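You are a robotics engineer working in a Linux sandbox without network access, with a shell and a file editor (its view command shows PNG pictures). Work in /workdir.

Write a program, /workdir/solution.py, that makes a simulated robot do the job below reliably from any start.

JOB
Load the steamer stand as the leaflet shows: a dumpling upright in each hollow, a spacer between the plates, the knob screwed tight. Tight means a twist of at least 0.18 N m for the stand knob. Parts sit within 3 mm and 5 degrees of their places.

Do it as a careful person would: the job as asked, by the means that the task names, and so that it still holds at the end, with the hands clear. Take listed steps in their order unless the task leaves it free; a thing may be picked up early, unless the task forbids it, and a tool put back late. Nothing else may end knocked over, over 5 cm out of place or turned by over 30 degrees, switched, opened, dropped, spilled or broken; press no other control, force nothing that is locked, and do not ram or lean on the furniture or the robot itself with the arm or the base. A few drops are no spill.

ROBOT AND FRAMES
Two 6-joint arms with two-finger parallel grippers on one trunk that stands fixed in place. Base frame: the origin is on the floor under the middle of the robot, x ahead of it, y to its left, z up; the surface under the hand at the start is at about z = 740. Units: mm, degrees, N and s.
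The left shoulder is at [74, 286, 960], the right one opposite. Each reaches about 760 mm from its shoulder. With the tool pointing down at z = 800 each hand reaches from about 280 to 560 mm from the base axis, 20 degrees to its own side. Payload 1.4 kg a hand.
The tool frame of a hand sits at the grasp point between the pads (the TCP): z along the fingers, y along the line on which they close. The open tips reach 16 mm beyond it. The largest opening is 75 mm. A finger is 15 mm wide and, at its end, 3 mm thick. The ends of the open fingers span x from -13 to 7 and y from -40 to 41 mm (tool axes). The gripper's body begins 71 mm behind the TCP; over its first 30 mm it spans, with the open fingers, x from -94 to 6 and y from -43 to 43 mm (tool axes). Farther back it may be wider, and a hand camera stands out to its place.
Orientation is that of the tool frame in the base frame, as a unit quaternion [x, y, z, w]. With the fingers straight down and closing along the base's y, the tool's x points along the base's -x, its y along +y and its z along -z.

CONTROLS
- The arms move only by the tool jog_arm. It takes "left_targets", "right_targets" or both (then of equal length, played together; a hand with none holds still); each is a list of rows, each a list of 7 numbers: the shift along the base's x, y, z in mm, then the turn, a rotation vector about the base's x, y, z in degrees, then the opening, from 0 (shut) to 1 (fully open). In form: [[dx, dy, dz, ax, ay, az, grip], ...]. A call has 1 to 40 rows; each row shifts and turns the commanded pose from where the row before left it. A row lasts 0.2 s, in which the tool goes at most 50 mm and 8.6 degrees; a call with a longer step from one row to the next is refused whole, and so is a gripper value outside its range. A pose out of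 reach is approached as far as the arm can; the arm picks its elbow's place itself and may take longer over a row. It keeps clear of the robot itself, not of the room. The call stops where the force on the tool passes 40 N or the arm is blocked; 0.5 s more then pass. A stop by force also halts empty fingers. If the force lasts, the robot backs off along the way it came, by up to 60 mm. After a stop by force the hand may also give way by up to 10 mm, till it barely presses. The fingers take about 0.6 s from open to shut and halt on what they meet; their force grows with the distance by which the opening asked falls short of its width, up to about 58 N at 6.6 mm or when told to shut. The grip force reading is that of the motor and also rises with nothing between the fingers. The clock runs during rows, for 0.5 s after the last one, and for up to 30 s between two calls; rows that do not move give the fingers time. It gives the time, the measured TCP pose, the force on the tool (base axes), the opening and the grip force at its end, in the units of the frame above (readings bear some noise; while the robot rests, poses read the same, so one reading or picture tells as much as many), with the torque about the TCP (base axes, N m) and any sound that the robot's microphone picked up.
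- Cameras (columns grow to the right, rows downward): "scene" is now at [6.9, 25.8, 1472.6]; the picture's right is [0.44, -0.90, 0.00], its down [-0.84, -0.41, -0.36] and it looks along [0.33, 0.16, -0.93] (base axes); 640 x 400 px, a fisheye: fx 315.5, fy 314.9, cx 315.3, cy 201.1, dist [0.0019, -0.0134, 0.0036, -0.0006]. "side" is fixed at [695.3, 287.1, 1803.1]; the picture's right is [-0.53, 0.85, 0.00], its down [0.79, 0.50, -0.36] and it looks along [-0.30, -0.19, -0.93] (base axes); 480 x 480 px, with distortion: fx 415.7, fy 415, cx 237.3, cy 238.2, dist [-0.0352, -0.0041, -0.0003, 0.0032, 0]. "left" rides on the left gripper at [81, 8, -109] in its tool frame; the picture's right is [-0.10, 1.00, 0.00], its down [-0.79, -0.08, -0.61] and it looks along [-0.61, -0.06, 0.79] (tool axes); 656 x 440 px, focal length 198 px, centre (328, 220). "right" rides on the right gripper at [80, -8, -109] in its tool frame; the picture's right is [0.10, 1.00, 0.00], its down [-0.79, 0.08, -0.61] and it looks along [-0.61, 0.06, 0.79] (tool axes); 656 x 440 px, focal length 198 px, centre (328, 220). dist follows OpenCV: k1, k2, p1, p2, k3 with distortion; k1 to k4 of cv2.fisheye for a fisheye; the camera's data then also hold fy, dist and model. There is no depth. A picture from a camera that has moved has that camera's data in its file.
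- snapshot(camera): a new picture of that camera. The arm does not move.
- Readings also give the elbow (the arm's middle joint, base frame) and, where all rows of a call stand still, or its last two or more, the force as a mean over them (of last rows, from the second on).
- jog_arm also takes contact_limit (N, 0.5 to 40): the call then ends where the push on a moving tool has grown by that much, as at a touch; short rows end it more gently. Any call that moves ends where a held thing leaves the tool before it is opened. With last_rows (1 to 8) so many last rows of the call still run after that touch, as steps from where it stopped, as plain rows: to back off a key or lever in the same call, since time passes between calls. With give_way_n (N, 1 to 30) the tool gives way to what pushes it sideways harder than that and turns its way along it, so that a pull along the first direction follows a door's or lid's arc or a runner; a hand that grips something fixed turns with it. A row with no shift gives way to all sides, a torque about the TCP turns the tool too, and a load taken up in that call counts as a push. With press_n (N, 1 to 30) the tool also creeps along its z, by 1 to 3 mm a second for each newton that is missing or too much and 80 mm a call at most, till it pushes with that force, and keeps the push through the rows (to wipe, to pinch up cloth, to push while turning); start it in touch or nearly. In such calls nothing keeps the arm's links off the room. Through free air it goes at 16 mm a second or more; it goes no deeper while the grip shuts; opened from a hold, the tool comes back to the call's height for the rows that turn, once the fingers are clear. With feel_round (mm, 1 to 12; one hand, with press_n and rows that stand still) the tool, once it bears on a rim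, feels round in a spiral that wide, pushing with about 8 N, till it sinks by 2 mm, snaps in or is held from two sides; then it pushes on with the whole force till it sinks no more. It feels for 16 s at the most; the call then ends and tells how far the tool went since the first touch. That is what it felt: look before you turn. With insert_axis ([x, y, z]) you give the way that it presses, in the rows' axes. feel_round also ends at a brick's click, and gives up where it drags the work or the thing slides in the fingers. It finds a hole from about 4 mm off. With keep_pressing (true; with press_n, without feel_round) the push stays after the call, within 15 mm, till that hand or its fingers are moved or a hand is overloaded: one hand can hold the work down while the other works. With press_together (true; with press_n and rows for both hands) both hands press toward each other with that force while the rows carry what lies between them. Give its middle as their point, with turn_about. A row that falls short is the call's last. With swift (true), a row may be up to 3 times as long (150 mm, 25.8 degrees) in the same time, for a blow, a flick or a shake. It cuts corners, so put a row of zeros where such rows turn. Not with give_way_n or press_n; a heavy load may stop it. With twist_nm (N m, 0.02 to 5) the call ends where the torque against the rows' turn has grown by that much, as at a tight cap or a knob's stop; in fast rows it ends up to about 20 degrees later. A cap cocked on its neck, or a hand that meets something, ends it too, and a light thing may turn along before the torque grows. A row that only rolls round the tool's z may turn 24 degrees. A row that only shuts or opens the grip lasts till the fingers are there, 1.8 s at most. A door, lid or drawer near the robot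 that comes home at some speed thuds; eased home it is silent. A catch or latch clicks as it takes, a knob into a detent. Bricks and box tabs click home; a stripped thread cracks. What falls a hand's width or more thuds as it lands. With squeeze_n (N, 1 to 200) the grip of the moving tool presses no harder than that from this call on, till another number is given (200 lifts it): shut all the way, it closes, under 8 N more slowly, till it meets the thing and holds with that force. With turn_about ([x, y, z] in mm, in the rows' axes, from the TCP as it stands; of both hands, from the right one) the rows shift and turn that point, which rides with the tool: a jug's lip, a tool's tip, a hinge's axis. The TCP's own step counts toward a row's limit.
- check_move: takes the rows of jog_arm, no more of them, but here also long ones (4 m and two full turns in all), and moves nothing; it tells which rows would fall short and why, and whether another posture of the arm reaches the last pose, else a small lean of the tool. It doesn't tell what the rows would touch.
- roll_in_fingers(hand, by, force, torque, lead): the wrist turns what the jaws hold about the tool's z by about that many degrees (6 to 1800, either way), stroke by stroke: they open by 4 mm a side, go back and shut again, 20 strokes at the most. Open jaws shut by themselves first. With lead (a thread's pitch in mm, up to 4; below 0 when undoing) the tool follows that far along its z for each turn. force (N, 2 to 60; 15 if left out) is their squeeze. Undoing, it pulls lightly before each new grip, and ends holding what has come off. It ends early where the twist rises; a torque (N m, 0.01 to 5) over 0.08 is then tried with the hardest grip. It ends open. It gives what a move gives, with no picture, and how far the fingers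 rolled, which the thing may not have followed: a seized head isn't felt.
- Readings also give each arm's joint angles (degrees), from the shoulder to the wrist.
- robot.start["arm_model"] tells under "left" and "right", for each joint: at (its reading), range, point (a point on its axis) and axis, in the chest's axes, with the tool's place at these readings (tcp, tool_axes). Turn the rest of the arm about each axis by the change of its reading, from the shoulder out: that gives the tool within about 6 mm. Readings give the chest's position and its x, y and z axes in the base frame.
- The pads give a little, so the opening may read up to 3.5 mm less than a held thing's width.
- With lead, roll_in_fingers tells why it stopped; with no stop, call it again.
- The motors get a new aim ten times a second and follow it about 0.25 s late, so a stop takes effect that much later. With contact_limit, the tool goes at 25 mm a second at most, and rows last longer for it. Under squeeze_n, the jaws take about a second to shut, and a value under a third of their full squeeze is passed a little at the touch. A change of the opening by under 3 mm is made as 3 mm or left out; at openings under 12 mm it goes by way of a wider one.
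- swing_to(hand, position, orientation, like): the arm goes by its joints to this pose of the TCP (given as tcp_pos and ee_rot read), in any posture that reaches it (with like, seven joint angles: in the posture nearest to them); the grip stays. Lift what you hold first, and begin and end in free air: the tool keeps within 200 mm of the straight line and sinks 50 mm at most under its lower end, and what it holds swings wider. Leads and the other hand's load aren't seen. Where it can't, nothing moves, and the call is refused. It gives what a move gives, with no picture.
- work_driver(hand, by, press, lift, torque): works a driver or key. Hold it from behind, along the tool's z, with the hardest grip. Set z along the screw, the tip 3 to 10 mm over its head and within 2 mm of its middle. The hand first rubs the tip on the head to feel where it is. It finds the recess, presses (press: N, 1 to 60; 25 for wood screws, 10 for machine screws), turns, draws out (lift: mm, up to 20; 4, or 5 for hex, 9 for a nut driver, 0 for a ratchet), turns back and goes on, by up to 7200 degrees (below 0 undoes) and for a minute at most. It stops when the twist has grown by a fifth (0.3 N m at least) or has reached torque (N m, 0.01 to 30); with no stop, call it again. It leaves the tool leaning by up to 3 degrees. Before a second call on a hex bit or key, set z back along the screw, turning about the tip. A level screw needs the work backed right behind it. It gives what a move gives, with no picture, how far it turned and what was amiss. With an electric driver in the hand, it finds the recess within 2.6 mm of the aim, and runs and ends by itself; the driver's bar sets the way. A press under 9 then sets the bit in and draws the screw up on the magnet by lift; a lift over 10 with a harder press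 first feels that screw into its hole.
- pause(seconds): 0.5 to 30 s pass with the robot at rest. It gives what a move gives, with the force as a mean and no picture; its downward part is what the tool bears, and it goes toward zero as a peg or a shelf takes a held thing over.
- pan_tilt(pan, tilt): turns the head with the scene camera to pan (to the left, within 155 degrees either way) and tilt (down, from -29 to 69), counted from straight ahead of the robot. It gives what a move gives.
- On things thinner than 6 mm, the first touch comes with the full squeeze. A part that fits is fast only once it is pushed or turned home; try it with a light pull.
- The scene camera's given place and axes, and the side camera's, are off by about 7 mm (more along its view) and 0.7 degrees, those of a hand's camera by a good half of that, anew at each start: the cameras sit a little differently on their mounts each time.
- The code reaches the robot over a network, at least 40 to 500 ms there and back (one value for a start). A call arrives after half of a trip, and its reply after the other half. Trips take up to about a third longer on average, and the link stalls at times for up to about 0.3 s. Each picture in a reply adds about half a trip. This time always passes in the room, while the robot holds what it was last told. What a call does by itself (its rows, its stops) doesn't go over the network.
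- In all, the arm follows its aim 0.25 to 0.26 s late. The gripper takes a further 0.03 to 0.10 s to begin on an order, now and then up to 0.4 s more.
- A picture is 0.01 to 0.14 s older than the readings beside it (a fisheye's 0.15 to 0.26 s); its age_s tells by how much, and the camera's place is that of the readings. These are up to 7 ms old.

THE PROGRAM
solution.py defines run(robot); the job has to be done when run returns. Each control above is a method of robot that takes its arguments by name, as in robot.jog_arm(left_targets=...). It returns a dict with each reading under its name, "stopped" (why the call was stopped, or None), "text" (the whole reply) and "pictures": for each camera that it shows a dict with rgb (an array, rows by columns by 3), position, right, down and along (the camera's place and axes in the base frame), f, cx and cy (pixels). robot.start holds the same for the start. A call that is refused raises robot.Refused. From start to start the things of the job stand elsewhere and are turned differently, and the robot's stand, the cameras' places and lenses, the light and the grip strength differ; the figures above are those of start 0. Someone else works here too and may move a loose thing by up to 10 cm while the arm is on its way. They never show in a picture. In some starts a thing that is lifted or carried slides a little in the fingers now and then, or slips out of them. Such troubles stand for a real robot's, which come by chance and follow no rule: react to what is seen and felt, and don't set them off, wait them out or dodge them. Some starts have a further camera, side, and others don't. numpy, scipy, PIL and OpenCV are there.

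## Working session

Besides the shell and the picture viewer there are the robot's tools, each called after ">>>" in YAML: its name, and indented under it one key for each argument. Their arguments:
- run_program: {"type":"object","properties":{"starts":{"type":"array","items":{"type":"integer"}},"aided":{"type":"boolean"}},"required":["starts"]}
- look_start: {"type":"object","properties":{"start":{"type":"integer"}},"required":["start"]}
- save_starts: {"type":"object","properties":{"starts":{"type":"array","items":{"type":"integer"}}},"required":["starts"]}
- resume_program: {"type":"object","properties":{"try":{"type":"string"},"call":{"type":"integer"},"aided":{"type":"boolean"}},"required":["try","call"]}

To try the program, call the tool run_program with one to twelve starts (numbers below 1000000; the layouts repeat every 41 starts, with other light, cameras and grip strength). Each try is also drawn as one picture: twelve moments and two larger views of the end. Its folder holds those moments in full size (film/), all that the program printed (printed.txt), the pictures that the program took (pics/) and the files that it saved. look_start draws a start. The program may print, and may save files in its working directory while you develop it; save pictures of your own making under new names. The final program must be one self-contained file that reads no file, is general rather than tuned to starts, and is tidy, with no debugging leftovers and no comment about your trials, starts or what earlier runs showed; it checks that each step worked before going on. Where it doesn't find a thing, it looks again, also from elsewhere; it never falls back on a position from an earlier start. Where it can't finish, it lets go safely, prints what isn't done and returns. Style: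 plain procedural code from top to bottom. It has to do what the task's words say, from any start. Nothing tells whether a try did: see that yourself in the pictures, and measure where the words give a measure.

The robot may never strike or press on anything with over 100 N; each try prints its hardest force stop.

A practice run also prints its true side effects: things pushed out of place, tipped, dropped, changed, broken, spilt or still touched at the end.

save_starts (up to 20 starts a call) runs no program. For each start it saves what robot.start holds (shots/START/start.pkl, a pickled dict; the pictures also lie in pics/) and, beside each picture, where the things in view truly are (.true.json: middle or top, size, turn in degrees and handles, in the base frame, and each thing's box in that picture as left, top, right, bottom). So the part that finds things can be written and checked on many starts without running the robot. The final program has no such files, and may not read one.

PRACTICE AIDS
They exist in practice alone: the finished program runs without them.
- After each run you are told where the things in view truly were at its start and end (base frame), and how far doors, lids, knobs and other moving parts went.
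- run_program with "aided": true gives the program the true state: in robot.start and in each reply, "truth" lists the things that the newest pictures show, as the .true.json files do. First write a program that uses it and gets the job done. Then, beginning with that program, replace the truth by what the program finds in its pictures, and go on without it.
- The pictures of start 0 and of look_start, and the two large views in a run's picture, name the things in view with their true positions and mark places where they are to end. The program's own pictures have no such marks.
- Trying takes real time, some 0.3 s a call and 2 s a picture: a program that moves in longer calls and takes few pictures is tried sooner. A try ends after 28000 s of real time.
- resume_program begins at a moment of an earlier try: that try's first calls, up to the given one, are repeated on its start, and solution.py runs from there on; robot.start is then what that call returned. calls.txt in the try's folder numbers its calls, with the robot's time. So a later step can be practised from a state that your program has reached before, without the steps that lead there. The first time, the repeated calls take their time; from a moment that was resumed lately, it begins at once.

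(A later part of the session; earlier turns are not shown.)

```bash
cd /workdir; cat src/p7_job.py
```

```text
# ---------------------------------------------------------------- planning a transfer

def ways_to_put(kind, base, rise):
    """Every arm and hold that can lower such a part onto base, with the cost of each heading."""
    ways, solids = [], [thing for thing in obstacles() if thing not in astray()]
    for arm in W.arms.values():
        for rank, tilt in enumerate(HOLDS[kind].tilts):
            load = ideal_load(kind, tilt)
            costs = heading_costs(arm, load, base, rise, HOLDS[kind].slack / 2, solids) + HOLDS[kind].reluctance * rank
            if np.isfinite(costs.min()):
                ways.append(Record(arm=arm, load=load, costs=costs))
    return ways


def ways_to_screw():
    """Every arm and hold that gives the knob long strokes; it is put on where a stroke begins."""
    ways = []
    for arm in W.arms.values():
        for rank, tilt in enumerate(HOLDS["knob"].tilts[:4]):
            load = ideal_load("knob", tilt)
            first, last = stroke_range(arm, load)
            if first - last > 80:
                costs = np.where(abs(wrap(HEADINGS - first + 10)) <= 5, 1200 / (first - last) + 0.2 * rank, np.inf)
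                ways.append(Record(arm=arm, load=load, costs=costs))
    return ways


def best_transfer(thing, ways, yaw=None):
    """The cheapest way that can also pick the thing up, with the heading for that; or None."""
    best = None
    for way in sorted(ways, key=lambda way: way.costs.min()):
        if best and way.costs.min() + 3.8 > best.cost:
            break
        spin = 0 if yaw is None else wrap(yaw - yaw_of(thing), 90)
        picks = heading_costs(way.arm, way.load, thing.place, HOVER, HOLDS[thing.kind].slack, obstacles(thing), HEADINGS - spin)
        total = picks[:, None] + way.costs + abs(wrap(HEADINGS[:, None] - HEADINGS)) / 400
        if yaw is not None:
            total[(HEADINGS[:, None] - HEADINGS) % 90 != 0] = np.inf
        if np.isfinite(total.min()) and (best is None or total.min() < best.cost):
            best = Record(**vars(way), cost=total.min(), thing=thing, pick=HEADINGS[np.argmin(total.min(1))] - spin)
    return best


def best_heading(arm, base, rise, yaw=None):
    """The handiest heading for lowering the part that is held onto base."""
    headings = HEADINGS
    if yaw is not None:
        headings = yaw - yaw_of(in_room(arm.load, pose_for(arm.load, base, 0.0))) + np.arange(0, 360, 90)
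    now = bearing(tool_pose(arm)[1][:, 1]) - 90
    costs = heading_costs(arm, arm.load, base, rise, HOLDS[arm.load.kind].slack / 2, obstacles(), headings)
    if not np.isfinite(costs.min()):
        raise Trouble(f"the {arm.load.kind} cannot be put in its place as it is held")
    return headings[np.argmin(costs + abs(wrap(headings - now)) / 400)]


def reach_costs(arm, load, bases):
    """How awkward it is for the joints alone to take a part from each of these places."""
    headings = bearing(bases - arm.foot)[:, None] + np.arange(-90, 91, 30)
    places, axes = pose_for(load, bases[:, None], headings)
    spare = np.minimum(*(spare_angle(arm, motor_angles(arm, places + up * UP, axes)) for up in (0, HOVER))).max(1)
    return np.where(spare > 3, 60 / np.clip(spare, 3, 25), np.inf)


def free_places(thing):
    """Where a part could be put, and what speaks against each place; dumplings belong on the leaf."""
    step = 2 if thing.kind == "stand" else 4
    places = PLAN[::step, ::step].reshape(-1, 3)
    on_leaf = plan_value(W.room_on_leaf, places) * (thing.kind == "dumpling")
    room = np.maximum(plan_value(W.room_on_table, places), on_leaf) - RADIUS[thing.kind]
    for other in obstacles(thing):
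        radii = sum(RADIUS["plate" if kind == "stand" else kind] for kind in (thing.kind, other.kind))
        room = np.minimum(room, length((places - other.place)[:, :2]) - radii)
    costs = 2.5 * ramp(room, 40, 12) + 12 * (on_leaf <= 0) * (thing.kind == "dumpling")
    return (places + 4 * UP * (on_leaf > 0)[:, None])[room > 10], costs[room > 10]


def bases_at(places, load):
    """Where a load's base is as it touches down at these places."""
    return places if load.tilt is None else places - UP * (CLOUDS[load.kind] @ (attitude(0, load.tilt) @ load.axes)[2]).min()


def best_put(arm, load, thing, places, costs, then=None):
    """The cheapest of the most promising places, as cost, base and heading. A hold that has to work there next is given as load and turn."""
    best, bases, costs = (np.inf, None, None), bases_at(places, load), costs.copy()
    for _ in range(24):
        n = np.argmin(costs)
        if not costs[n] + 3.8 < best[0]:
            break
        puts = sum(heading_costs(arm, hold, bases[n], HOVER, HOLDS[thing.kind].slack, obstacles(thing), HEADINGS + turned)
                   for hold, turned in [(load, 0)] + ([then] if then else []))
        best = min(best, (costs[n] + puts.min(), bases[n], HEADINGS[np.argmin(puts)]), key=lambda option: option[0])
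        costs[length(places - places[n]) < (20 if np.isfinite(puts.min()) else 35)] = np.inf
    return best


def shift_thing(thing, places, wishes):
    """Move a loose part to one of these places; wishes gives the cost of each."""
    options = []
    for arm in W.arms.values():
        for rank, tilt in enumerate(HOLDS[thing.kind].tilts):
            load = ideal_load(thing.kind, tilt)
            picks = heading_costs(arm, load, thing.place, HOVER, HOLDS[thing.kind].slack, obstacles(thing))
            if np.isfinite(picks.min()):
                costs = wishes + reach_costs(arm, load, places) + picks.min() + 0.3 * HOLDS[thing.kind].reluctance * rank
                options.append((costs, arm, load, HEADINGS[np.argmin(picks)]))
    best = None
    for costs, arm, load, pick in sorted(options, key=lambda option: option[0].min()):
        if best is None or costs.min() + 3.8 < best[0]:
            cost, place, put = best_put(arm, load, thing, places, costs)
            if np.isfinite(cost) and (best is None or cost < best[0]):
                best = cost, arm, load, pick, place, put
    if best is None:
        raise Trouble(f"neither arm can move the {thing.kind}")
    _, arm, load, pick, place, put = best
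    note("SHIFT", thing.kind, thing.place, "->", place, arm.name, "tilt %.0f" % tilt_of(load), pick, put, "cost %.1f" % best[0])
    if hover_over(arm, thing, load, pick):
        take(arm, thing, load, pick)
        put_down(arm, place, put)


def set_aside(arm):
    """Put what the hand holds down on a free place nearby."""
    places, cramped = free_places(arm.load.thing)
    costs = cramped + reach_costs(arm, arm.load, bases_at(places, arm.load)) + length(places - tool_pose(arm)[0]) / 150
    cost, base, heading = best_put(arm, arm.load, arm.load.thing, places, costs)
    if not np.isfinite(cost):
        raise Trouble(f"there is no place to put the {arm.load.kind} down")
    arm.load.thing.sure = False
    put_down(arm, base, heading)


def set_upright(thing):
    """Pitch a fallen part up by a right angle, from where it rights itself; or first lay it so that the hand can."""
    places, cramped = free_places(thing)
    lean, pointing = lean_of(thing), bearing(thing.axes[:, 2])
    alike = HEADINGS[::3] if lean > 150 else [0, 180] if thing.kind == "spacer" else [0]
    twins = [(way, resting(thing.kind, waist_of(thing), about(2, way) @ about(1, lean))) for way in pointing + np.array(alike)]
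    for first, last, side in [(50, -40, 180), (-40, 50, 0)] + [(tilt, tilt, side) for tilt in (0, 25, 45) for side in (0, 180)]:
        for arm in sorted(W.arms.values(), key=lambda arm: length(thing.place - arm.foot)):
            load = fallen_load(twins[0][1], twins[0][0] + side, first)
            picks = [heading_costs(arm, load, twin.place, HOVER, HOLDS[thing.kind].slack, obstacles(thing), np.array([way + side]))[0] for way, twin in twins]
            if not np.isfinite(min(picks)):
                continue
            way, twin = twins[np.argmin(picks)]
            pitched = Record(**{**vars(load), "tilt": last})
            then = (fallen_load(twin, way + 180, 50), 180 - side) if first == last else None
            costs = cramped / 2 + reach_costs(arm, pitched, bases_at(places, pitched)) + length(places - thing.place) / 150
            cost, base, heading = best_put(arm, pitched, thing, places, costs, then)
            if np.isfinite(cost):
                note("UPRIGHT", thing.kind, thing.place, lean, way, "->", base, arm.name, first, last, side, heading, "cost %.1f %.1f" % (min(picks), cost))
                thing.place, thing.axes = twin.place, twin.axes
                if hover_over(arm, thing, load, way + side):
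                    take(arm, thing, load, way + side)
                    arm.load.tilt = last
                    put_down(arm, bases_at(at_height(base, support_height(thing.kind, base)), arm.load), heading)
                return
    raise Trouble(f"neither arm can set the fallen {thing.kind} upright")


def bring_nearer(thing, ways):
    """Stand a part where one of these ways can pick it up."""
    places, cramped = free_places(thing)
    wishes = np.min([np.minimum(reach_costs(way.arm, way.load, places), length(places - way.arm.foot) / 10) + way.costs.min() for way in ways], 0)
    away = length(places - thing.place)
    shift_thing(thing, places, wishes + cramped + away / 300 + 99 * (away < 30))


def fetch(kind, ways, yaw=None):
    """Pick up the handiest part of a kind, after bringing one within reach if need be. Returns the arm."""
    for arm in W.arms.values():
        if arm.load and arm.load.kind == kind and arm.load.tilt is None:
            return arm
        if arm.load:
            set_aside(arm)
    if not ways:
        raise Trouble(f"neither arm can put the {kind} in its place")
    for _ in range(10):
        urgent = [thing for thing in loose(kind) if thing in astray() or lean_of(thing) > 20 or not thing.sure]
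        things = sorted(urgent or loose(kind), key=lambda thing: (lean_of(thing) < 20, length(thing.place - W.stand.place)))
        if not things:
            raise Trouble(f"no {kind} has been found")
        if lean_of(things[0]) > 20:
            set_upright(things[0])
            continue
        plans = [plan for plan in (best_transfer(thing, ways, yaw) for thing in things[:4]) if plan]
        plan = min(plans, key=lambda plan: plan.cost + things.index(plan.thing) / 2, default=None)
        if plan is None or plan.cost > min(way.costs.min() for way in ways) + 16:
            bring_nearer(things[0], ways)
            continue
        note("FETCH", kind, plan.thing.place, plan.arm.name, "tilt %.0f" % tilt_of(plan.load), "pick %.0f" % plan.pick, "cost %.1f" % plan.cost)
        if hover_over(plan.arm, plan.thing, plan.load, plan.pick):
            take(plan.arm, plan.thing, plan.load, plan.pick)
            return plan.arm
    raise Trouble(f"no {kind} could be brought within reach")


# ---------------------------------------------------------------- the steps of the job

def stand_cost(places):
    near, far = np.sort([length((places - arm.foot)[..., :2]) for arm in W.arms.values()], 0)
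    return np.maximum(near - 365, 0) / 5 + np.maximum(310 - near, 0) / 5 + np.maximum(far - 400, 0) / 40


def place_stand():
    """Move the stand to where the arms can work from above its rod."""
    if "stand" in missing():
        raise Trouble("the stand has not been found")
    empty_hands()
    places, cramped = free_places(W.stand)
    wishes = stand_cost(places) + cramped + length(places - W.stand.place) / 100
    if stand_cost(W.stand.place) > wishes.min() + 2 + W.stand_moves:
        W.stand_moves += 1
        shift_thing(W.stand, places, wishes)
    else:
        W.stand.done = True


def add_plate():
    near = min(W.arms.values(), key=lambda arm: length(W.stand.place - arm.foot))
    yaw = yaw_of(stack("plate")[0]) if stack("plate") else bearing(W.stand.place - near.foot)
    rise = (rod_top() - seat())[2] + 22
    arm = fetch("plate", ways_to_put("plate", seat(), rise), yaw)
    thread_on(arm, best_heading(arm, seat(), rise, yaw), yaw)


def twist_of_top_plate():
    return wrap(yaw_of(stack("plate")[0]) - yaw_of(stack("plate")[-1]), 90)


def turn_plate():
    """Turn the empty top plate on the rod till its hollows lie over those of the first."""
    plate, twist = stack("plate")[-1], twist_of_top_plate()
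    rise, load, solids = rod_top()[2] - plate.place[2] + 22, ideal_load("plate", HOLDS["plate"].tilts[0]), obstacles(plate)
    costs = {name: sum(heading_costs(arm, load, plate.place, rise, HOLDS["plate"].slack, solids, HEADINGS + turned) for turned in (0, twist))
             for name, arm in W.arms.items()}
    arm = W.arms[min(costs, key=lambda name: costs[name].min())]
    if not np.isfinite(costs[arm.name].min()):
        raise Trouble("neither arm can turn the top plate")
    heading = HEADINGS[np.argmin(costs[arm.name])]
    make_room_for(arm)
    jaws(arm, HOLDS["plate"].width + HOLDS["plate"].slack)
    travel(arm, *pose_for(load, plate.place + rise * UP, heading))
    spot_stand(look(arm))
    glide(arm, *pose_for(load, plate.place + 14 * UP, heading))
    come_down(arm, *pose_for(load, plate.place, heading), (2.5, 2.2), load.place)
    grip(arm, plate, load)
    glide(arm, *pose_for(load, plate.place + UP, heading + twist), 0.3, False)
    let_go(arm, plate.place)
    leave_rod(arm)


def add_spacer():
    rise = (rod_top() - seat())[2] + 22
    arm = fetch("spacer", ways_to_put("spacer", seat(), rise))
    thread_on(arm, best_heading(arm, seat(), rise))


def add_dumpling():
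    number = empty_hollows()[0]
    arm = fetch("dumpling", ways_to_put("dumpling", hollows()[number], HOVER))
    nest(arm, number, best_heading(arm, hollows()[number], HOVER))


def add_knob():
    arm = fetch("knob", ways_to_screw())
    onto_rod(arm, stroke_range(arm, arm.load)[0])
    knob = arm.load.thing
    knob.place, knob.done, W.turned = seat() + THREAD_LENGTH * UP, True, 0.0
    screw_tight(arm, ideal_load("knob", tilt_of(arm.load)))


def tighten_knob():
    """Take up the screwing again with the knob already on the rod."""
    way = min(ways_to_screw(), key=lambda way: way.costs.min(), default=None)
    if way is None:
        raise Trouble("neither arm can turn the knob")
    make_room_for(way.arm)
    jaws(way.arm, HOLDS["knob"].width + HOLDS["knob"].slack)
    place, axes = pose_for(way.load, stack("knob")[0].place, stroke_range(way.arm, way.load)[0])
    travel(way.arm, place + 30 * UP, axes)
    screw_tight(way.arm, way.load)


def next_kind():
    """The kind of part that the leaflet asks for next; None once all are on."""
    plates, spacers = len(stack("plate")), len(stack("spacer"))
    if not stack("stand"):
        return "stand"
    if plates and empty_hollows():
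        return "dumpling"
    if plates < COUNT["plate"]:
        return "plate" if plates == spacers else "spacer"
    return None if stack("knob") else "knob"


def next_step():
    """What is to be done next; None when all is done."""
    if stack("plate") and len(empty_hollows()) == 4 and abs(twist_of_top_plate()) > 3.5:
        return turn_plate
    steps = {"stand": place_stand, "plate": add_plate, "dumpling": add_dumpling, "spacer": add_spacer, "knob": add_knob}
    return steps[next_kind()] if next_kind() else None if W.tight else tighten_knob


# ---------------------------------------------------------------- searching and recovering

def missing():
    return [kind for kind in COUNT if sum(thing.kind == kind for thing in W.things) < COUNT[kind]]


def welcome(found):
    """Take in a part that a search has turned up, unless it cannot be there."""
    level = support_height(found.kind, found.place)
    others = [other for other in obstacles() if other.place[2] + HEIGHT[other.kind] > level and not lies_on(other, found.kind, found.place)]
    apart = all(length((waist_of(found) - waist_of(other))[:2]) > 0.8 * (RADIUS[found.kind] + RADIUS[other.kind]) for other in others)
    mirage = sum(other.kind == found.kind and length(other.place - found.place) < 12 for other in W.mirages) > 2
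    if found.kind in missing() and apart and not mirage and plan_value(W.on_table, found.place):
        found.sure = found.sure or not W.surveyed
        W.things.append(found)
        W.stand = found if found.kind == "stand" else W.stand
        note("found", found.kind, found.place, lean_of(found), vs_truth(found))


def search_rod(view, kind):
    """Take in a part that has slipped from the fingers and down the rod."""
    guess = new_thing(kind, seat() + THREAD_LENGTH * UP * (kind == "knob"))
    if kind == "plate":
        found, holes = fit_holes(view, guess, SLIDING_AND_SPINNING, [new_thing("rod", W.stand.place)])
        guess.axes, guess.done = about(2, yaw_of(found)), holes >= 9
    else:
        found, seen, fits = fit_outline(view, guess, SINKING)
        guess.done = seen > 0.4 and fits > 0.6 and length(found.place - guess.place) < 5
    note("on the rod?", kind, guess.done, found.place - guess.place, vs_truth(guess))
    if guess.done:
        W.things.append(guess)


def search_plate(view, plate):
    """Take in the small parts that lie on a plate."""
    for kind in set(missing()) & set(FALLEN):
        others = in_the_way(view, kind, plate.place)
        if kind == "dumpling":
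            candidates = [scan_for_dumpling(view, plate, others)]
        else:
            candidates = [identify(view, kind, found.place, others) for found in find_shapes(view, kind, plate.place, 70, others, plate.place[2] + 7)[:2]]
        for found in candidates:
            if found and lies_on(plate, kind, found.place):
                found.sure = True
                welcome(found)


def search_view(view):
    """Take in the missing parts that a picture shows."""
    def close_to(place):
        offset = place - view.place
        return view.camera in HANDS and length(offset) < 330 and unit(offset) @ view.axes[:, 2] > 0.65

    if stack("stand") and not W.stand_lost and close_to(seat()):
        if next_kind() in ("plate", "spacer", "knob") and next_kind() in missing() and length((W.lost_at - seat())[:2]) < 30:
            search_rod(view, next_kind())
    for plate in stack("plate")[-1:] * (not W.stand_lost) + loose("plate"):
        if close_to(plate.place):
            search_plate(view, plate)
            if plate.done and not W.stand_lost:
                for dumpling in [thing for thing in obstacles() if thing.kind == "dumpling" and thing.place[2] > plate.place[2] and lies_on(plate, "dumpling", thing.place)]:
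                    if spot(view, dumpling):
                        dumpling.done = sits_right(dumpling, 3.5 if dumpling.done else 2.3)
    for kind in missing():
        for found in find_shapes(view, kind, (450, 100), 600, obstacles() + held_things(view) if W.surveyed else ()):
            welcome(found)
    if W.stand_lost:
        top = (stack("plate") or [W.stand])[-1]
        others = [thing for thing in obstacles() if not thing.done] + held_things(view)
        for found in find_shapes(view, top.kind, top.place, 130, others, top.place[2])[:1]:
            shift = found.place - top.place
            for thing in stack():
                thing.place = thing.place + shift
            W.stand_lost, W.stand.done = False, top is not W.stand
            note("found the stand", shift, view.camera)


def search_views():
    """Pictures for a search: with the hands as they are, with the head, of each plate, then from all round."""
    for arm in W.arms.values():
        if not parked(arm):
            yield look(arm)
    plates = sorted(stack("plate")[-1:] + loose("plate"), key=lambda plate: length((plate.place - W.lost_at)[:2]))
    if stack("stand") and not W.stand_lost and length((W.lost_at - seat())[:2]) < 110:
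        yield from islice(views_of(seat()), 2)
    make_room_for(None)
    yield head_view(10, 55)
    for plate in plates if set(missing()) & set(FALLEN) else ():
        yield from islice(views_of(plate.place + DECK * UP), 3)
    make_room_for(None)
    yield head_view(-15, 62)
    yield head_view(35, 62)
    stations = [(arm, *survey_pose(arm, *station)) for arm in W.arms.values() for station in SURVEY]
    for arm, place, axes in sorted(stations, key=lambda station: (length(station[0].foot - W.lost_at), length(station[1] - W.lost_at))):
        make_room_for(arm)
        with suppress(NoWay):
            travel(arm, place + 25 * UP, axes)
            yield look(arm)


def search():
    views = search_views()
    while (missing() or W.stand_lost) and (view := next(views, None)):
        search_view(view)
    if W.stand_lost:
        raise Trouble("the search has not found the stand")


def clear_hands():
    """After a step has failed: let go of what is in its place or has left the fingers, and lift the hands clear."""
    for arm in W.arms.values():
        if arm.load and arm.load.thing.done:
            let_go(arm, arm.load.thing.place)
        elif arm.load and not still_holds(arm):
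            arm.load.thing.place = in_room(arm.load, tool_pose(arm)).place
            lose(arm.load.thing)
            arm.load, arm.bears = None, 0.0
        if arm.shut and not arm.load:
            jaws(arm, min(max(arm.width + 14, 36), JAW_SPAN))
        if not parked(arm):
            lift_clear(arm, 0)


def empty_hands():
    for arm in W.arms.values():
        if arm.load:
            set_aside(arm)


def work():
    """Take the steps in their order; after one that fails, find out how things lie and go on from there."""
    failures = in_a_row = 0
    while in_a_row or next_step():
        checkpoint()
        try:
            if in_a_row:
                clear_hands()
                search()
                if in_a_row % 2 == 0:
                    empty_hands()
            if next_step():
                next_step()()
            in_a_row = 0
        except Trouble as trouble:
            failures, in_a_row = failures + 1, in_a_row + 1
            if in_a_row > 8 or failures > 50:
                raise
            print(f"Trying again: {trouble}.")


def wake(robot):
    vars(W).clear()
    vars(W).update(robot=robot, random=np.random.default_rng(0), arms={name: new_arm(name, robot.start) for name in HANDS},
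                   lean=np.zeros(3), fit=np.zeros(79), sightings={name: [] for name in HANDS},
                   map_places=np.zeros((0, 2)), map_looks=np.zeros((0, 128), np.float32), things=[], mirages=[], surveyed=False,
                   stand=None, stand_moves=0, stand_lost=False, lost_at=np.array([450, 100, TABLE]), turned=0.0, tight=False)


def survey():
    """Map the table and find the parts."""
    view = head_view()
    map_fixtures(view)
    search_view(view)
    W.surveyed = True
    search()


def run(robot):
    wake(robot)
    try:
        calibrate()
        survey()
        work()
        print("The steamer stand is loaded and its knob is tight.")
    except Trouble as trouble:
        left = [f"{COUNT[kind] - len(stack(kind))} x {kind}" for kind in list(COUNT)[1:] if len(stack(kind)) < COUNT[kind]]
        print(f"Giving up: {trouble}. Not done: {', '.join(left + ['tightening the knob'])}.")
    if W.surveyed:
        for wind_down in (clear_hands, empty_hands, lambda: make_room_for(None)):
            with suppress(Trouble):
                wind_down()
```

```bash
cd /workdir; cat src/p4_things.py
```

```text
# ---------------------------------------------------------------- shapes

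# Every part is round. Its outline is given as (radius, height above its base).
PROFILES = {
    "stand": [(62, 2.6), (13.5, 15), (12, 22)],
    "rod": [(4, 0), (4, 168)],
    "plate": [(63, 0), (76, 11), (84, 11), (84, 12.2), (12, 12.2), (12, 28)],
    "spacer": [(11, 0), (11, 23), (10, 24)],
    "knob": [(11, 0), (11, 9), (14.7, 13), (14.7, 29), (12, 32)],
    "dumpling": [(12, 0), (15.8, 2.5), (18.2, 6.5), (19.2, 11.5), (18.8, 16), (16.8, 21.5), (12.8, 27), (7.5, 32), (3.2, 36), (1.5, 39)]}
HEIGHT = {kind: profile[-1][1] for kind, profile in PROFILES.items()}
RADIUS = {kind: max(r for r, _ in profile) for kind, profile in PROFILES.items()}
WAIST = {"stand": 2.6, "plate": 12.2, "spacer": 12.0, "knob": 21.0, "dumpling": 11.5}  # where each is widest
FALLEN = {"spacer": [90], "knob": [84, 180], "dumpling": [128]}  # the leans at which the small parts can lie
DECK = 12.2
HOLLOWS = 50 * toward(45 + 90.0 * np.arange(4)) + 3 * UP
STEAM_HOLES = np.array([r * toward(90.0 * k + angle) + DECK * UP for k in range(4)
                        for r, angle in [(58, 0), (66, -5), (66, 5), (75, -9), (75, 0), (75, 9)]])
PLEATS, PLEATED, PLEAT_ANGLES = 11, 0.33, np.arange(66) * 360 / 66
PLEAT_POINTS = np.array([np.interp(z, *np.array(PROFILES["dumpling"]).T[::-1]) * toward(PLEAT_ANGLES) + z * UP for z in np.arange(9, 36, 2.5)])
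COUNT = {"stand": 1, "plate": 3, "spacer": 2, "knob": 1, "dumpling": 12}
NEAR = 45.0  # distances beyond this are of no interest


def surface_points(kind, around):
    return np.array([r * toward(a) + z * UP for r, z in PROFILES[kind] for a in np.arange(around) * 360 / around])


def distance_table(kind):
    """Signed distance to a part's surface by radius and height, in half millimetres."""
    half = np.array(PROFILES[kind], np.float32)
    polygon = np.vstack([half, half[::-1] * np.float32([-1, 1])])
    return np.array([[-cv2.pointPolygonTest(polygon, (r, z), True) for z in np.arange(-NEAR, HEIGHT[kind] + NEAR, 0.5)]
                     for r in np.arange(0, RADIUS[kind] + NEAR, 0.5)])


CLOUDS = {kind: surface_points(kind, 72) for kind in PROFILES}
DISTANCES = {kind: distance_table(kind) for kind in PROFILES}


def new_thing(kind, place, axes=None):
    """A part; it is done once it is in its place, and sure once it is known which way up it is."""
    return Record(kind=kind, place=np.array(place, float), axes=np.eye(3) if axes is None else axes,
                  done=False, sure=False, tilt=None)


def on_thing(thing, points):
    return thing.place + points @ thing.axes.T


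def surface_distance(thing, points):
    local = (points - thing.place) @ thing.axes
    return map_coordinates(DISTANCES[thing.kind], [2 * length(local[..., :2]), 2 * (local[..., 2] + NEAR)], order=1, mode="nearest")


def lean_of(thing):
    return np.degrees(np.arccos(np.clip(thing.axes[2, 2], -1, 1)))


def waist_of(thing):
    return on_thing(thing, WAIST[thing.kind] * UP)


def support_height(kind, places):
    """The level that a part rests on at these places: the table, the tray's leaf or, if it is small, a plate."""
    level = TABLE + 4.0 * (plan_value(W.room_on_leaf, places) > 0)
    for plate in W.things:
        if plate.kind == "plate" and kind in FALLEN:
            off = length((places[..., None, :] - on_thing(plate, HOLLOWS))[..., :2]).min(-1)
            over = length((places - plate.place)[..., :2]) < RADIUS["plate"]
            level = np.maximum(level, over * (plate.place[2] + np.interp(off, [7, 22], [HOLLOWS[0, 2], DECK])))
    return level


def resting(kind, place, axes=np.eye(3)):
    """A part with these axes that touches down with its waist over a place."""
    height = support_height(kind, place) - (CLOUDS[kind] @ axes[2]).min() * (axes[2, 2] < 1)
    return new_thing(kind, at_height(place - WAIST[kind] * axes[:, 2], height), axes)


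def with_rod(things):
    return things + [new_thing("rod", thing.place, thing.axes) for thing in things if thing.kind == "stand"]


def hand_blocks(side, width):
    """The gripper as convex blocks in the tool's axes, each the corners of a lower and an upper rectangle."""
    def rectangle(x0, x1, y0, y1, z):
        return [(x0, y0, z), (x1, y0, z), (x1, y1, z), (x0, y1, z)]
    gap, lens = width / 2, 8 * side
    blocks = [[rectangle(-8, 7, s * gap, s * (gap + 3), 16), rectangle(-13, 7, s * gap, s * (gap + 6.5), 0)] for s in (1, -1)]
    blocks += [[rectangle(-13, 7, s * gap, s * (gap + 6.5), 0), rectangle(-66, 7, s * (gap + 2), s * (gap + 24), -62)] for s in (1, -1)]
    boxes = [(-94, 7, -gap - 24, gap + 24, -63, -72), (-94, 6, -43, 43, -72, -101), (-72, -16, -28, 28, -101, -200),
             (-16, 78, lens - 9, lens + 9, -118, -130), (75, 100, lens - 13, lens + 13, -108, -134)]
    return np.array(blocks + [[rectangle(*box[:4], box[4]), rectangle(*box[:4], box[5])] for box in boxes], float)


# ---------------------------------------------------------------- seeing the parts

def ramp(value, zero, one):
    return np.clip((value - zero) / (one - zero), 0, 1)


def classify(view):
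    """Grade each pixel as pale (steel, dough), brass, dark or leaf, with the table's red as the standard."""
    table = table_mask(view) > 0
    standard = np.median(view.rgb[table], 0) if table.sum() > 2000 else np.float32([110, 62, 53])
    red, green, blue = np.moveaxis(cv2.GaussianBlur(view.rgb, (0, 0), 0.5) * np.float32([110, 62, 53]) / standard + 0.5, -1, 0)
    dark = ramp(np.maximum(red, green), 78, 36)
    leaf = ramp(red / green, 0.98, 0.74) * ramp(blue / green, 0.85, 0.7)
    pale = ramp(green / red, 0.66, 0.88) * (1 - leaf)
    brass = ramp(blue / green, 0.72, 0.4) * ramp(red / green, 1.0, 1.15)
    view.grades = {"leaf": leaf, "spacer": brass, "knob": np.maximum(dark, pale * ramp(green, 110, 80)),
                   "plate": pale, "stand": pale, "dumpling": pale * (1 - dark),
                   "table": 1 - np.maximum.reduce([pale, brass, dark, leaf])}


def paint(mask, view, points, border):
    hull = cv2.convexHull(np.clip(np.round(project(view, points)), -5000, 5000).astype(np.int32))
    cv2.fillConvexPoly(mask, hull, 0)
    cv2.polylines(mask, [hull], True, 0, 2 * border + 1)


def in_sight(view, others):
    """1 where a pixel shows neither the gripper nor one of these things."""
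    mask = np.ones(view.rgb.shape[:2], np.float32)
    if view.camera in HANDS:
        place, axes = view.tool
        for block in hand_blocks(W.arms[view.camera].side, view.width)[:7]:
            paint(mask, view, place + block.reshape(-1, 3) @ axes.T, 2)
    for other in with_rod(others):
        points = on_thing(other, CLOUDS[other.kind][::3])
        if ((points - view.place) @ view.axes[:, 2]).min() > 15:
            paint(mask, view, points, 1)
    return mask


def outline(view, thing, count=80):
    """Points of a thing that make its silhouette, and the outward normals there in the picture."""
    cloud = on_thing(thing, CLOUDS[thing.kind])
    pixels = project(view, cloud)
    loop = cv2.convexHull(pixels.astype(np.float32), returnPoints=False).ravel()
    steps = pixels[np.roll(loop, -1)] - pixels[loop]
    run = np.r_[0, np.cumsum(length(steps))]
    at = np.interp((np.arange(count) + 0.5) / count * run[-1], run, np.arange(len(run)))
    edge = np.minimum(at.astype(int), len(loop) - 1)
    points = cloud[loop][edge] + (at - edge)[:, None] * (cloud[np.roll(loop, -1)] - cloud[loop])[edge]
    real = surface_distance(thing, points) < 0.5
    return points[real], (unit(steps)[edge] @ np.array([[0, -1], [1, 0]]))[real]


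def moved(thing, change, pivot):
    """A thing shifted (first three numbers) and turned about a pivot (last three)."""
    rotation = turn(change[3:])
    return new_thing(thing.kind, pivot + change[:3] + rotation @ (thing.place - pivot), rotation @ thing.axes)


def pixel_slopes(view, points, freedom, pivot):
    """How the pixels of points move with each freedom, a row of shift and turn."""
    motion = freedom[:, None, :3] + np.cross(np.radians(freedom[:, None, 3:]), points - pivot)
    return np.moveaxis(project(view, points + 0.01 * motion) - project(view, points), 0, -1) * 100


def fit_outline(view, thing, freedom, others=(), pivot=None):
    """Move a thing till its silhouette fits. Returns it, the share of the outline in sight, and the share of that which fits."""
    pivot = thing.place if pivot is None else pivot
    mask, grade = in_sight(view, list(others)), view.grades[thing.kind].astype(np.float32)
    scale = view.focal[0] / length(thing.place - view.place)
    amounts = np.zeros(len(freedom))
    for reach in (12, 6, 3, 1.5, 1.5):
        points, normals = outline(view, moved(thing, amounts @ freedom, pivot))
        span = int(2 * min(reach, 0.7 * RADIUS[thing.kind]) * scale) + 7
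        along = np.arange(-span, span + 1) / 2
        lines = project(view, points)[:, None] + along[:, None] * normals[:, None]
        values, clear = sample(grade, lines, 0), sample(mask, lines, 0) > 0.9
        sums = np.pad(np.cumsum(values, 1), ((0, 0), (1, 0))) / 5
        inside, outside = sums[:, 5:-5] - sums[:, :-10], sums[:, 10:] - sums[:, 5:-5]
        usable = np.lib.stride_tricks.sliding_window_view(clear, 10, axis=1).all(-1)
        where = along[4:-5] + 0.25
        best = np.argmax((inside - outside) * usable - 0.15 * abs(where) / along[-1], 1)[:, None]
        contrast = np.take_along_axis((inside - outside) * usable, best, 1)[:, 0]
        miss = where[best[:, 0]] + 2.5 * (np.take_along_axis(inside + outside, best, 1)[:, 0] - 1).clip(-0.3, 0.3)
        slope = np.einsum("nk,nkf->nf", normals, pixel_slopes(view, points, freedom, pivot))
        start, left = amounts, miss
        for tolerance in (reach * scale, 0.5 * reach * scale, 0.3 * reach * scale + 0.3):
            weight = ramp(contrast, 0.3, 0.55) / (1 + (left / tolerance) ** 2)
            amounts = np.linalg.solve(slope.T * weight @ slope + np.eye(len(freedom)), slope.T * weight @ (miss + slope @ start))
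            left = miss - slope @ (amounts - start)
    seen = usable[:, len(where) // 2]
    fits = seen & (contrast > 0.35) & (abs(left) < 0.8 + 0.9 * scale)
    found = moved(thing, amounts @ freedom, pivot)
    found.misfit = (np.where(fits, abs(left) / (0.8 + 0.9 * scale), 1) @ seen + 1) / (seen.sum() + 1)
    return found, seen.mean(), fits.sum() / max(seen.sum(), 1)


def fit_holes(view, plate, freedom, others=(), search=6.0, yaws=np.arange(-45, 45, 1.0)):
    """Move a plate till its steam holes fit. Returns it and the number of holes that do."""
    grey = cv2.GaussianBlur(np.log(view.rgb.mean(2) + 8), (0, 0), 0.5)
    size = 2 * int(2.6 * view.focal[0] / length(plate.place - view.place)) + 3
    spots = cv2.morphologyEx(grey, cv2.MORPH_BLACKHAT, np.ones((size, size))) * in_sight(view, list(others))
    flat = sample(spots, project(view, on_thing(plate, level_grid((0, 0), 100, 1.0, DECK))), 0)
    flat = np.minimum(flat, 0.6)
    flat = cv2.GaussianBlur(flat, (0, 0), 1.2) - cv2.GaussianBlur(flat, (0, 0), 3.0)
    shifts = (square(search, 1.0) + [100, 100, 0])[:, None]
    scores = np.array([sample(flat, shifts + STEAM_HOLES @ about(2, yaw).T, 0).sum(1) for yaw in yaws])
    yaw, shift = np.unravel_index(np.argmax(scores), scores.shape)
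    found = new_thing("plate", on_thing(plate, shifts[shift, 0] - [100, 100, 0]), plate.axes @ about(2, yaws[yaw]))
    pivot, amounts = on_thing(found, 20 * UP), np.zeros(len(freedom))
    patch = square(4, 0.5)[length(square(4, 0.5)) <= 4]
    for tolerance in (2.0, 1.0, 0.4, 0.3):
        now = moved(found, amounts @ freedom, pivot)
        points = on_thing(now, STEAM_HOLES)
        pixels = project(view, points[:, None] + patch @ now.axes.T)
        values = sample(spots, pixels, 0)
        peak = values.max(1)
        core = np.maximum(values - 0.4 * peak[:, None], 0) + 1e-9
        miss = (core[..., None] * pixels).sum(1) / core.sum(1)[:, None] - project(view, points)
        round_spot = (peak > 0.15) & ((core > 1e-6).mean(1) < 0.5)
        weight = round_spot / (1 + (length(miss) / tolerance) ** 2) ** 2 / 0.04
        slope = pixel_slopes(view, points, freedom, pivot)
        amounts = np.linalg.solve(np.einsum("n,nki,nkj->ij", weight, slope, slope) + np.eye(len(freedom)),
                                  np.einsum("n,nki,nk->i", weight, slope, miss + slope @ amounts))
    return moved(found, amounts @ freedom, pivot), int((round_spot & (length(miss) < 0.5)).sum())


def fit_pleats(view, dumpling, shifts, others=(), squash=np.eye(3)):
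    """Shift a dumpling till its pleats fit. Returns it and their score, which passes PLEATED where they do."""
    scale = view.focal[0] / length(dumpling.place - view.place)
    grey, mask = np.log(view.rgb.mean(2) + 8), in_sight(view, list(others))
    creases = (cv2.GaussianBlur(grey, (0, 0), 1.6 * scale) - cv2.GaussianBlur(grey, (0, 0), max(0.45 * scale, 0.5))).clip(-0.04, 0.04)
    points = dumpling.place + PLEAT_POINTS @ (squash @ dumpling.axes).T
    normals = unit(np.cross(np.gradient(points, axis=1), np.gradient(points, axis=0)))
    facing = ramp((normals * unit(view.place - points)).sum(-1), 0.2, 0.5)
    facing[0, 0] += 1e-6
    waves = np.exp(1j * PLEATS * np.radians(PLEAT_ANGLES + 0 * facing))[facing > 0]
    pixels = project(view, points[facing > 0] + shifts[:, None])
    weight, values = facing[facing > 0] * sample(mask, pixels, 0), sample(creases, pixels, 0)
    values -= ((values * weight).sum(1) / (weight.sum(1) + 1e-6))[:, None]
    first, second = (values * weight) @ waves, (values * weight) @ waves ** 2
    strength = abs(first) + (second * np.conj(unit(first[:, None])[:, 0]) ** 2).real
    scores = strength / np.sqrt(((values ** 2 + 1e-5) * weight).sum(1) * max(facing.sum(), 150) + 1e-9)
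    peak = np.maximum(scores - 0.85 * scores.max(), 1e-9) * (length(shifts - shifts[np.argmax(scores)]) < 2.5)
    return new_thing("dumpling", dumpling.place + peak @ shifts / peak.sum(), dumpling.axes), scores.max()


def square(half, step=0.75):
    """Level shifts in all directions."""
    return level_grid((0, 0), half, step, 0).reshape(-1, 3)


SINKING = 30 * np.eye(6)[2:3]
SLIDING = 30 * np.eye(6)[:2]
SLIDING_AND_SPINNING = np.diag([30, 30, 0.3, 0.1, 0.1, 30])


def resting_axes(kind, step):
    """The ways in which a small part can rest: upright, or fallen toward bearings a step apart."""
    return [np.eye(3)] + [about(2, way) @ about(1, lean) for lean in FALLEN[kind]
                          for way in range(0, 180 if kind == "spacer" else 360, step if lean < 180 else 360)]


def identify(view, kind, place, others):
    """The resting pose in which a small part best fits the picture near a place; None if none does."""
    options = []
    for axes in resting_axes(kind, 12):
        guess = resting(kind, place, axes)
        found, seen, fits = fit_outline(view, guess, SLIDING, others)
        good = seen > 0.4 and fits > 0.6 and length(found.place - guess.place) < 15
        if kind == "dumpling":
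            found, score = fit_pleats(view, found if good else guess, square(4.5), others)
            options.append((score - PLEATED - 0.04 * (axes[2, 2] < 1), found))
        elif good:
            options.append((0.5 - found.misfit + 0.03 * (axes[2, 2] == 1), found))
    merit, found = max(options, key=lambda option: option[0], default=(0, None))
    note("identify", kind, ['%.2f %d %d' % (m, lean_of(t), bearing(t.axes[:, 2])) for m, t in sorted(options, key=lambda o: -o[0])[:4]], options and '%.2f' % options[0][0])
    return found if merit > 0 else None


def scan_for_dumpling(view, plate, others):
    """A dumpling anywhere on a plate, where only its pleats set it off from the steel; or None."""
    places = plate.place + square(76, 2.0)[length(square(76, 2.0)) < 76]
    shifts = places - places[0]
    shifts[:, 2] = support_height("dumpling", places) - support_height("dumpling", places[0])
    found, score = max((fit_pleats(view, resting("dumpling", places[0], axes), shifts, others)
                        for axes in resting_axes("dumpling", 24)), key=lambda option: option[1])
    note("scan %.2f" % score, found.place, lean_of(found))
    return identify(view, "dumpling", waist_of(found), others) if score > 0.8 * PLEATED else None


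def find_shapes(view, kind, middle, half, others=(), level=TABLE):
    """Things of a kind's colour and size within a square of a level, the best fitting first."""
    radius = RADIUS[kind]
    grid = level_grid(middle, half + 2 * radius, radius / 7, level + min(0.5 * HEIGHT[kind], 0.8 * radius))
    pixels = project(view, grid)
    flat, clear = sample(view.grades[kind].astype(np.float32), pixels, 0), sample(in_sight(view, list(others)), pixels, 0)
    away = length(level_grid((0, 0), 12, 1, 0)) / 7
    disc, ring = (cv2.filter2D(flat * clear, -1, np.float32(k)) / (cv2.filter2D(clear, -1, np.float32(k)) + 0.1 * k.sum())
                  for k in (away < 0.8, (away > 1.25) & (away < 1.7)))
    score = disc - ring
    peaks = (score == cv2.dilate(score, np.ones((11, 11)))) & (score > 0.3)
    found = []
    for value, spot in sorted(zip(score[peaks], grid[peaks]), key=lambda pair: -pair[0])[:40]:
        guess = resting(kind, spot) if level == TABLE else new_thing(kind, at_height(spot, level))
        thing, seen, fits = fit_outline(view, guess, SLIDING, others)
        thing, seen, fits = fit_outline(view, thing, SLIDING, others) if fits > 0.3 else (thing, seen, fits)
        if seen > 0.4 and fits > 0.5 and all(length(thing.place - other.place) > radius for _, other in found):
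            found.append((fits * (1 + seen) + value / 4, thing))
    return [thing for _, thing in sorted(found, key=lambda pair: -pair[0])]


# ---------------------------------------------------------------- the layout, from the head camera

PLAN = level_grid((450, 100), 900, 4.0, TABLE)  # the cells of the maps of the table


def plan_value(cells, points):
    index = np.clip(np.rint((points[..., :2] - PLAN[0, 0, :2]) / 4).astype(int), 0, len(PLAN) - 1)
    return cells[index[..., 1], index[..., 0]]


def distance_from(cells):
    return 4 * cv2.distanceTransform(np.uint8(~cells), cv2.DIST_L2, 5) - 2


def largest_patch(cells):
    _, labels, stats, _ = cv2.connectedComponentsWithStats(np.uint8(cells))
    return labels == 1 + np.argmax(stats[1:, cv2.CC_STAT_AREA]) if len(stats) > 1 else cells


def filled(polygon):
    corners = np.rint((polygon.reshape(-1, 2) - PLAN[0, 0, :2]) / 4).astype(np.int32)
    return cv2.fillConvexPoly(np.zeros(PLAN.shape[:2], np.uint8), corners, 1) > 0


def head_view(pan=10, tilt=55):
    W.robot.pan_tilt(pan=pan, tilt=tilt)
    W.robot.pause(seconds=0.5)
    view = new_view("scene")
    locate_view(view, 60)
    classify(view)
    return view


def map_fixtures(view):
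    """Map the table's extent, the tray and whatever else stands in the way."""
    pixels = project(view, PLAN)
    bare, leaf, pale = (sample(view.grades[name].astype(np.float32), pixels, 0) > 0.5 for name in ("table", "leaf", "plate"))
    table = filled(cv2.convexHull(np.float32(PLAN[largest_patch(cv2.erode(np.uint8(bare), np.ones((3, 3))))][:, :2])))
    leaf = largest_patch(sample(view.grades["leaf"].astype(np.float32), project(view, PLAN + 4 * UP), 0) * table > 0.5)
    if leaf.sum() < 1000:
        raise Trouble("the tray is not in sight")
    middle, size, angle = cv2.minAreaRect(np.float32(PLAN[leaf][:, :2]))
    leaf, tray = (filled(cv2.boxPoints((middle, np.add(size, rim), angle))) for rim in (0, 30))
    unknown = cv2.morphologyEx(np.uint8(table & pale & ~tray), cv2.MORPH_CLOSE, np.ones((5, 5))) > 0
    leaflet = largest_patch(unknown)
    leaflet = filled(cv2.convexHull(np.float32(PLAN[leaflet][:, :2]))) if leaflet.sum() > 2200 else leaflet & False
    crossbar = (PLAN[..., 0] < 166) & (abs(PLAN[..., 1]) < 430)
    shoulders = np.minimum(*(length((PLAN - arm.foot)[..., :2]) for arm in W.arms.values())) < 65
    W.walls = [(distance_from(tray & ~leaf), 0, TABLE + 13), (distance_from(leaflet), 0, TABLE + 240),
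               (distance_from(crossbar), 805, 882), (distance_from(shoulders), 805, 1010)]
    W.on_table = table
    W.room_on_table = np.minimum(distance_from(~table) - 10, distance_from(tray | leaflet))
    W.room_on_leaf = distance_from(~leaf)
```

```bash
cd /workdir; cat vw.py g5.py ed.py build.sh ex4.py; ls runs | tail -30; ls runs/030_start10 | head
```

```text
import pickle,glob,cv2,numpy as np,sys
exec(''.join(open(f).read() for f in sorted(glob.glob('/workdir/src/p*.py'))))
np.set_printoptions(precision=2,suppress=True,linewidth=170)
W.arms={'left':Record(side=1,foot=np.array([60,300,960.])),'right':Record(side=-1,foot=np.array([60,-300,960.]))}; W.tray=None
def rundir(run): return sorted(glob.glob(f'/workdir/runs/{run}*'))[0]
def shots(run):
    num=lambda f:int(f.split('/')[-1].split('_')[0]); F=sorted(glob.glob(run+'/pics/*.png'),key=num)
    n=sum(len(r.get('pictures') or {}) for k,_,r in pickle.load(open(run+'/calls.pkl','rb'))[1:] if r!='refused')
    return F[len(F)-n:]
def calls(run): return pickle.load(open(rundir(run)+'/calls.pkl','rb'))
def views(run,want=None):
    out=[]
    run=rundir(run); F=shots(run)
    for d in pickle.load(open(run+'/views.pkl','rb')):
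        if want and not want(d['tag']): continue
        v=Record(**d); v.rgb=cv2.imread(F[d['shot']])[...,::-1].astype(np.float32); out.append(v)
    return out
def bgr(a,gamma=.8): return np.ascontiguousarray((255*(np.clip(np.nan_to_num(a),0,255)/255)**gamma).astype(np.uint8)[...,::-1])
def sheet(ims,cols,name='v/a.png'):
    h=max(i.shape[0] for i in ims); w=max(i.shape[1] for i in ims)
    ims=[np.pad(i,((0,h-i.shape[0]),(0,w-i.shape[1]),(0,0))) for i in ims]; ims+=[ims[0]*0]*(-len(ims)%cols)
    cv2.imwrite(name,np.vstack([np.hstack(ims[i:i+cols]) for i in range(0,len(ims),cols)]))
def crop(v,c,half,k,pts=(),label=None):
    c=np.round(c); t=(np.arange(2*half*k)+.5)/k-half
    s=-1 if v.camera!='scene' else 1
    px=np.dstack(np.meshgrid(c[0]+s*t,c[1]+s*t)).astype('f4')
    im=bgr(cv2.remap(v.rgb,px[...,0],px[...,1],cv2.INTER_CUBIC))
    for n,P in enumerate(pts):
        for p in np.reshape(P,(-1,2)):
            if np.isfinite(p).all(): cv2.circle(im,tuple(np.clip(np.round((s*(p-c)+half)*k-.5),-99,9999).astype(int).tolist()),1,[(0,255,0),(255,128,0),(0,255,255),(255,0,255)][n%4],-1)
    cv2.putText(im,label if label is not None else f'{v.tag} {v.call}',(3,13),0,.45,(255,255,0))
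    return im
def side(v,c,half,z0,z1,k,label=None,ticks=10):
    """picture resampled on the vertical plane through c facing the camera; k px per mm"""
    d=unit((np.array([c[0],c[1],0])-v.place)*[1,1,0]); r=np.array([d[1],-d[0],0])
    u,z=np.meshgrid(np.arange(-half*k,half*k+1)/k,z1-np.arange(0,(z1-z0)*k+1)/k)
    px=project(v,np.array([c[0],c[1],0])+u[...,None]*r+z[...,None]*UP).astype('f4')
    im=bgr(cv2.remap(v.rgb,px[...,0],px[...,1],cv2.INTER_CUBIC))
    for zz in range(int(np.ceil(z0/ticks)*ticks),int(z1)+1,ticks):
        y=int(round((z1-zz)*k)); cv2.line(im,(0,y),(8,y),(0,255,0)); cv2.putText(im,str(zz),(9,y+4),0,.35,(0,255,0))
    for uu in range(-int(half//5*5),int(half)+1,5):
        x=int(round((uu+half)*k)); cv2.line(im,(x,im.shape[0]-1),(x,im.shape[0]-(16 if uu==0 else 9 if uu%10==0 else 5)),(0,255,255))
    cv2.putText(im,label if label is not None else f'{v.tag} {v.call}',(40,13),0,.45,(255,255,0))
    return im
def top(v,c,half,k,label=None,pts=()):
    g=level_grid(c,half,1/k,c[2]); px=project(v,g).astype('f4')
    im=bgr(cv2.remap(v.rgb,px[...,0],px[...,1],cv2.INTER_CUBIC))
    for n,P in enumerate(pts):
        for p in np.reshape(P,(-1,np.shape(P)[-1])):
            cv2.circle(im,(int(round((p[0]-c[0]+half)*k)),int(round((p[1]-c[1]+half)*k))),1,[(0,255,0),(255,128,0),(0,255,255),(255,0,255)][n%4],-1)
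    cv2.putText(im,label if label is not None else f'{v.tag} {v.call}',(3,13),0,.45,(255,255,0))
    return im
def tri(obs):
    A=np.zeros((3,3));b=np.zeros(3)
    for v,px in obs:
        d=rays(v,px); M=np.eye(3)-np.outer(d,d); A+=M; b+=M@v.place
    p=np.linalg.solve(A,b); return p,[project(v,p)-px for v,px in obs]
def plot(pts,title='',w=260,h=300):
    """pts: (x,y,colour index,filled)"""
    im=np.full((h,w,3),255,np.uint8)
    if not len(pts): return im
    P=np.array(pts,float); lo,hi=P[:,:2].min(0),P[:,:2].max(0); pad=(hi-lo)*.06+1e-3; lo-=pad; hi+=pad
    f=lambda x,y:(int(34+(x-lo[0])/(hi[0]-lo[0])*(w-38)),int(h-16-(y-lo[1])/(hi[1]-lo[1])*(h-32)))
    for k in (0,1):
        st=min(s for s in (.01,.02,.05,.1,.2,.5,1,2,5,10,20,50,100,200,500) if (hi[k]-lo[k])/s<(5.5,9)[k])
        for t in np.arange(np.ceil(lo[k]/st)*st,hi[k],st):
            a,b=(f(t,lo[1]),f(t,hi[1])) if k==0 else (f(lo[0],t),f(hi[0],t)); cv2.line(im,a,b,(215,)*3)
            cv2.putText(im,'%g'%round(t,3),(a[0]-10,h-3) if k==0 else (0,a[1]+4),0,.35,(0,0,0))
    for x,y,c,fill in P: cv2.circle(im,f(x,y),3 if fill else 2,[(0,0,255),(255,0,0),(0,150,0),(0,0,0),(200,0,200),(0,160,220)][int(c)%6],-1 if fill else 1)
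    cv2.putText(im,title,(40,12),0,.45,(0,0,0)); return im

def show(v,things,half=60,k=3,label=None):
    P=[project(v,outline(v,t)[0]) for t in things]+[project(v,on_thing(t,STEAM_HOLES)) for t in things if t.kind=='plate']
    return crop(v,project(v,on_thing(things[0],HEIGHT[things[0].kind]/2*UP)),half,k,P,label)
import off, vw, time, glob
from off import *
def note(*a): print('     ',*[str(x).replace('np.float64','') for x in a])
off.note=note
for k in ("fit_pleats","spot","spot_stand","check_load"): setattr(off,k,off.REAL[k]); globals()[k]=off.REAL[k]
def state_before(run,call):
    F=sorted(glob.glob(vw.rundir(run)+'/state_*'),key=lambda f:int(f.split('_')[-1][:-4]))
    load_state(Fake(None),[f for f in F if int(f.split('_')[-1][:-4])<call][-1])
def V(run,want): 
    for v in vw.views(run,want):
        if v.call>45: state_before(run,v.call); classify(v); yield v
if __name__=='__main__':
  for run,cs in (('023_start4',(91,130,135)),('023_start1',None),('023_start24',(127,145,163,172))):
    seen={}
    for v in V(run,lambda t:t=='hover_over'):
        if cs and v.call not in cs: continue
        t=min(obstacles(),key=lambda t:length((t.place-v.tool[0])[:2]))
        if t.kind not in FALLEN or length((t.place-v.tool[0])[:2])>25: continue
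        seen[t.kind]=seen.get(t.kind,0)+1
        if seen[t.kind]>4: continue
        t0=time.time(); f=identify(v,t.kind,waist_of(t),in_the_way(v,t.kind,t.place,t))
        print(run,v.call,t.kind,f and (waist_of(f)-waist_of(t),lean_of(f).round()),'%.1fs'%(time.time()-t0))
p1,p2,p3,p4,p5,p6,p7=['/workdir/src/'+x for x in 'p1_kin.py p2_motion.py p3_calib.py p4_things.py p5_plan.py p6_skills.py p7_job.py'.split()]
def sub(f,a,b,n=1):
    s=open(f).read(); assert s.count(a)>=1,(f,a); assert n==0 or s.count(a)==n,(f,a,s.count(a)); open(f,'w').write(s.replace(a,b))
def fn(f,name,new):
    """replace a whole top-level function"""
    import re
    s=open(f).read(); m=re.search(r'^def %s\(.*?(?=\n\n\n|\Z)'%name,s,re.S|re.M); assert m,name
    open(f,'w').write(s[:m.start()]+new.strip('\n')+('\n' if m.end()==len(s) else '')+s[m.end():])
#!/bin/bash
# ./build.sh            -> final program; ./build.sh FILE -> dev build with FILE as main (defines body(robot))
cd /workdir
if [ -z "$1" ]; then cat src/p*.py > solution.py
else (cat src/p*.py src/dev.py $1; echo; echo "def run(robot): dev_run(robot, body)") > solution.py; fi
python3 -c "import ast;ast.parse(open('solution.py').read())" && wc -l solution.py
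def body(robot): _run(robot)
025_start6
025_start7
026_start24
026_start3
026_start7
026_start8
027_start24
027_start3
027_start6
027_start7
027_start8
028_start3
028_start6
028_start7
028_start8
029_start10
029_start11
029_start12
029_start13
029_start15
029_start16
029_start3
029_start4
029_start5
029_start6
029_start7
029_start8
030_start10
030_start16
030_start7
calls.pkl
calls.txt
film
film.png
log.txt
pics
printed.txt
solution.py
views.pkl
```

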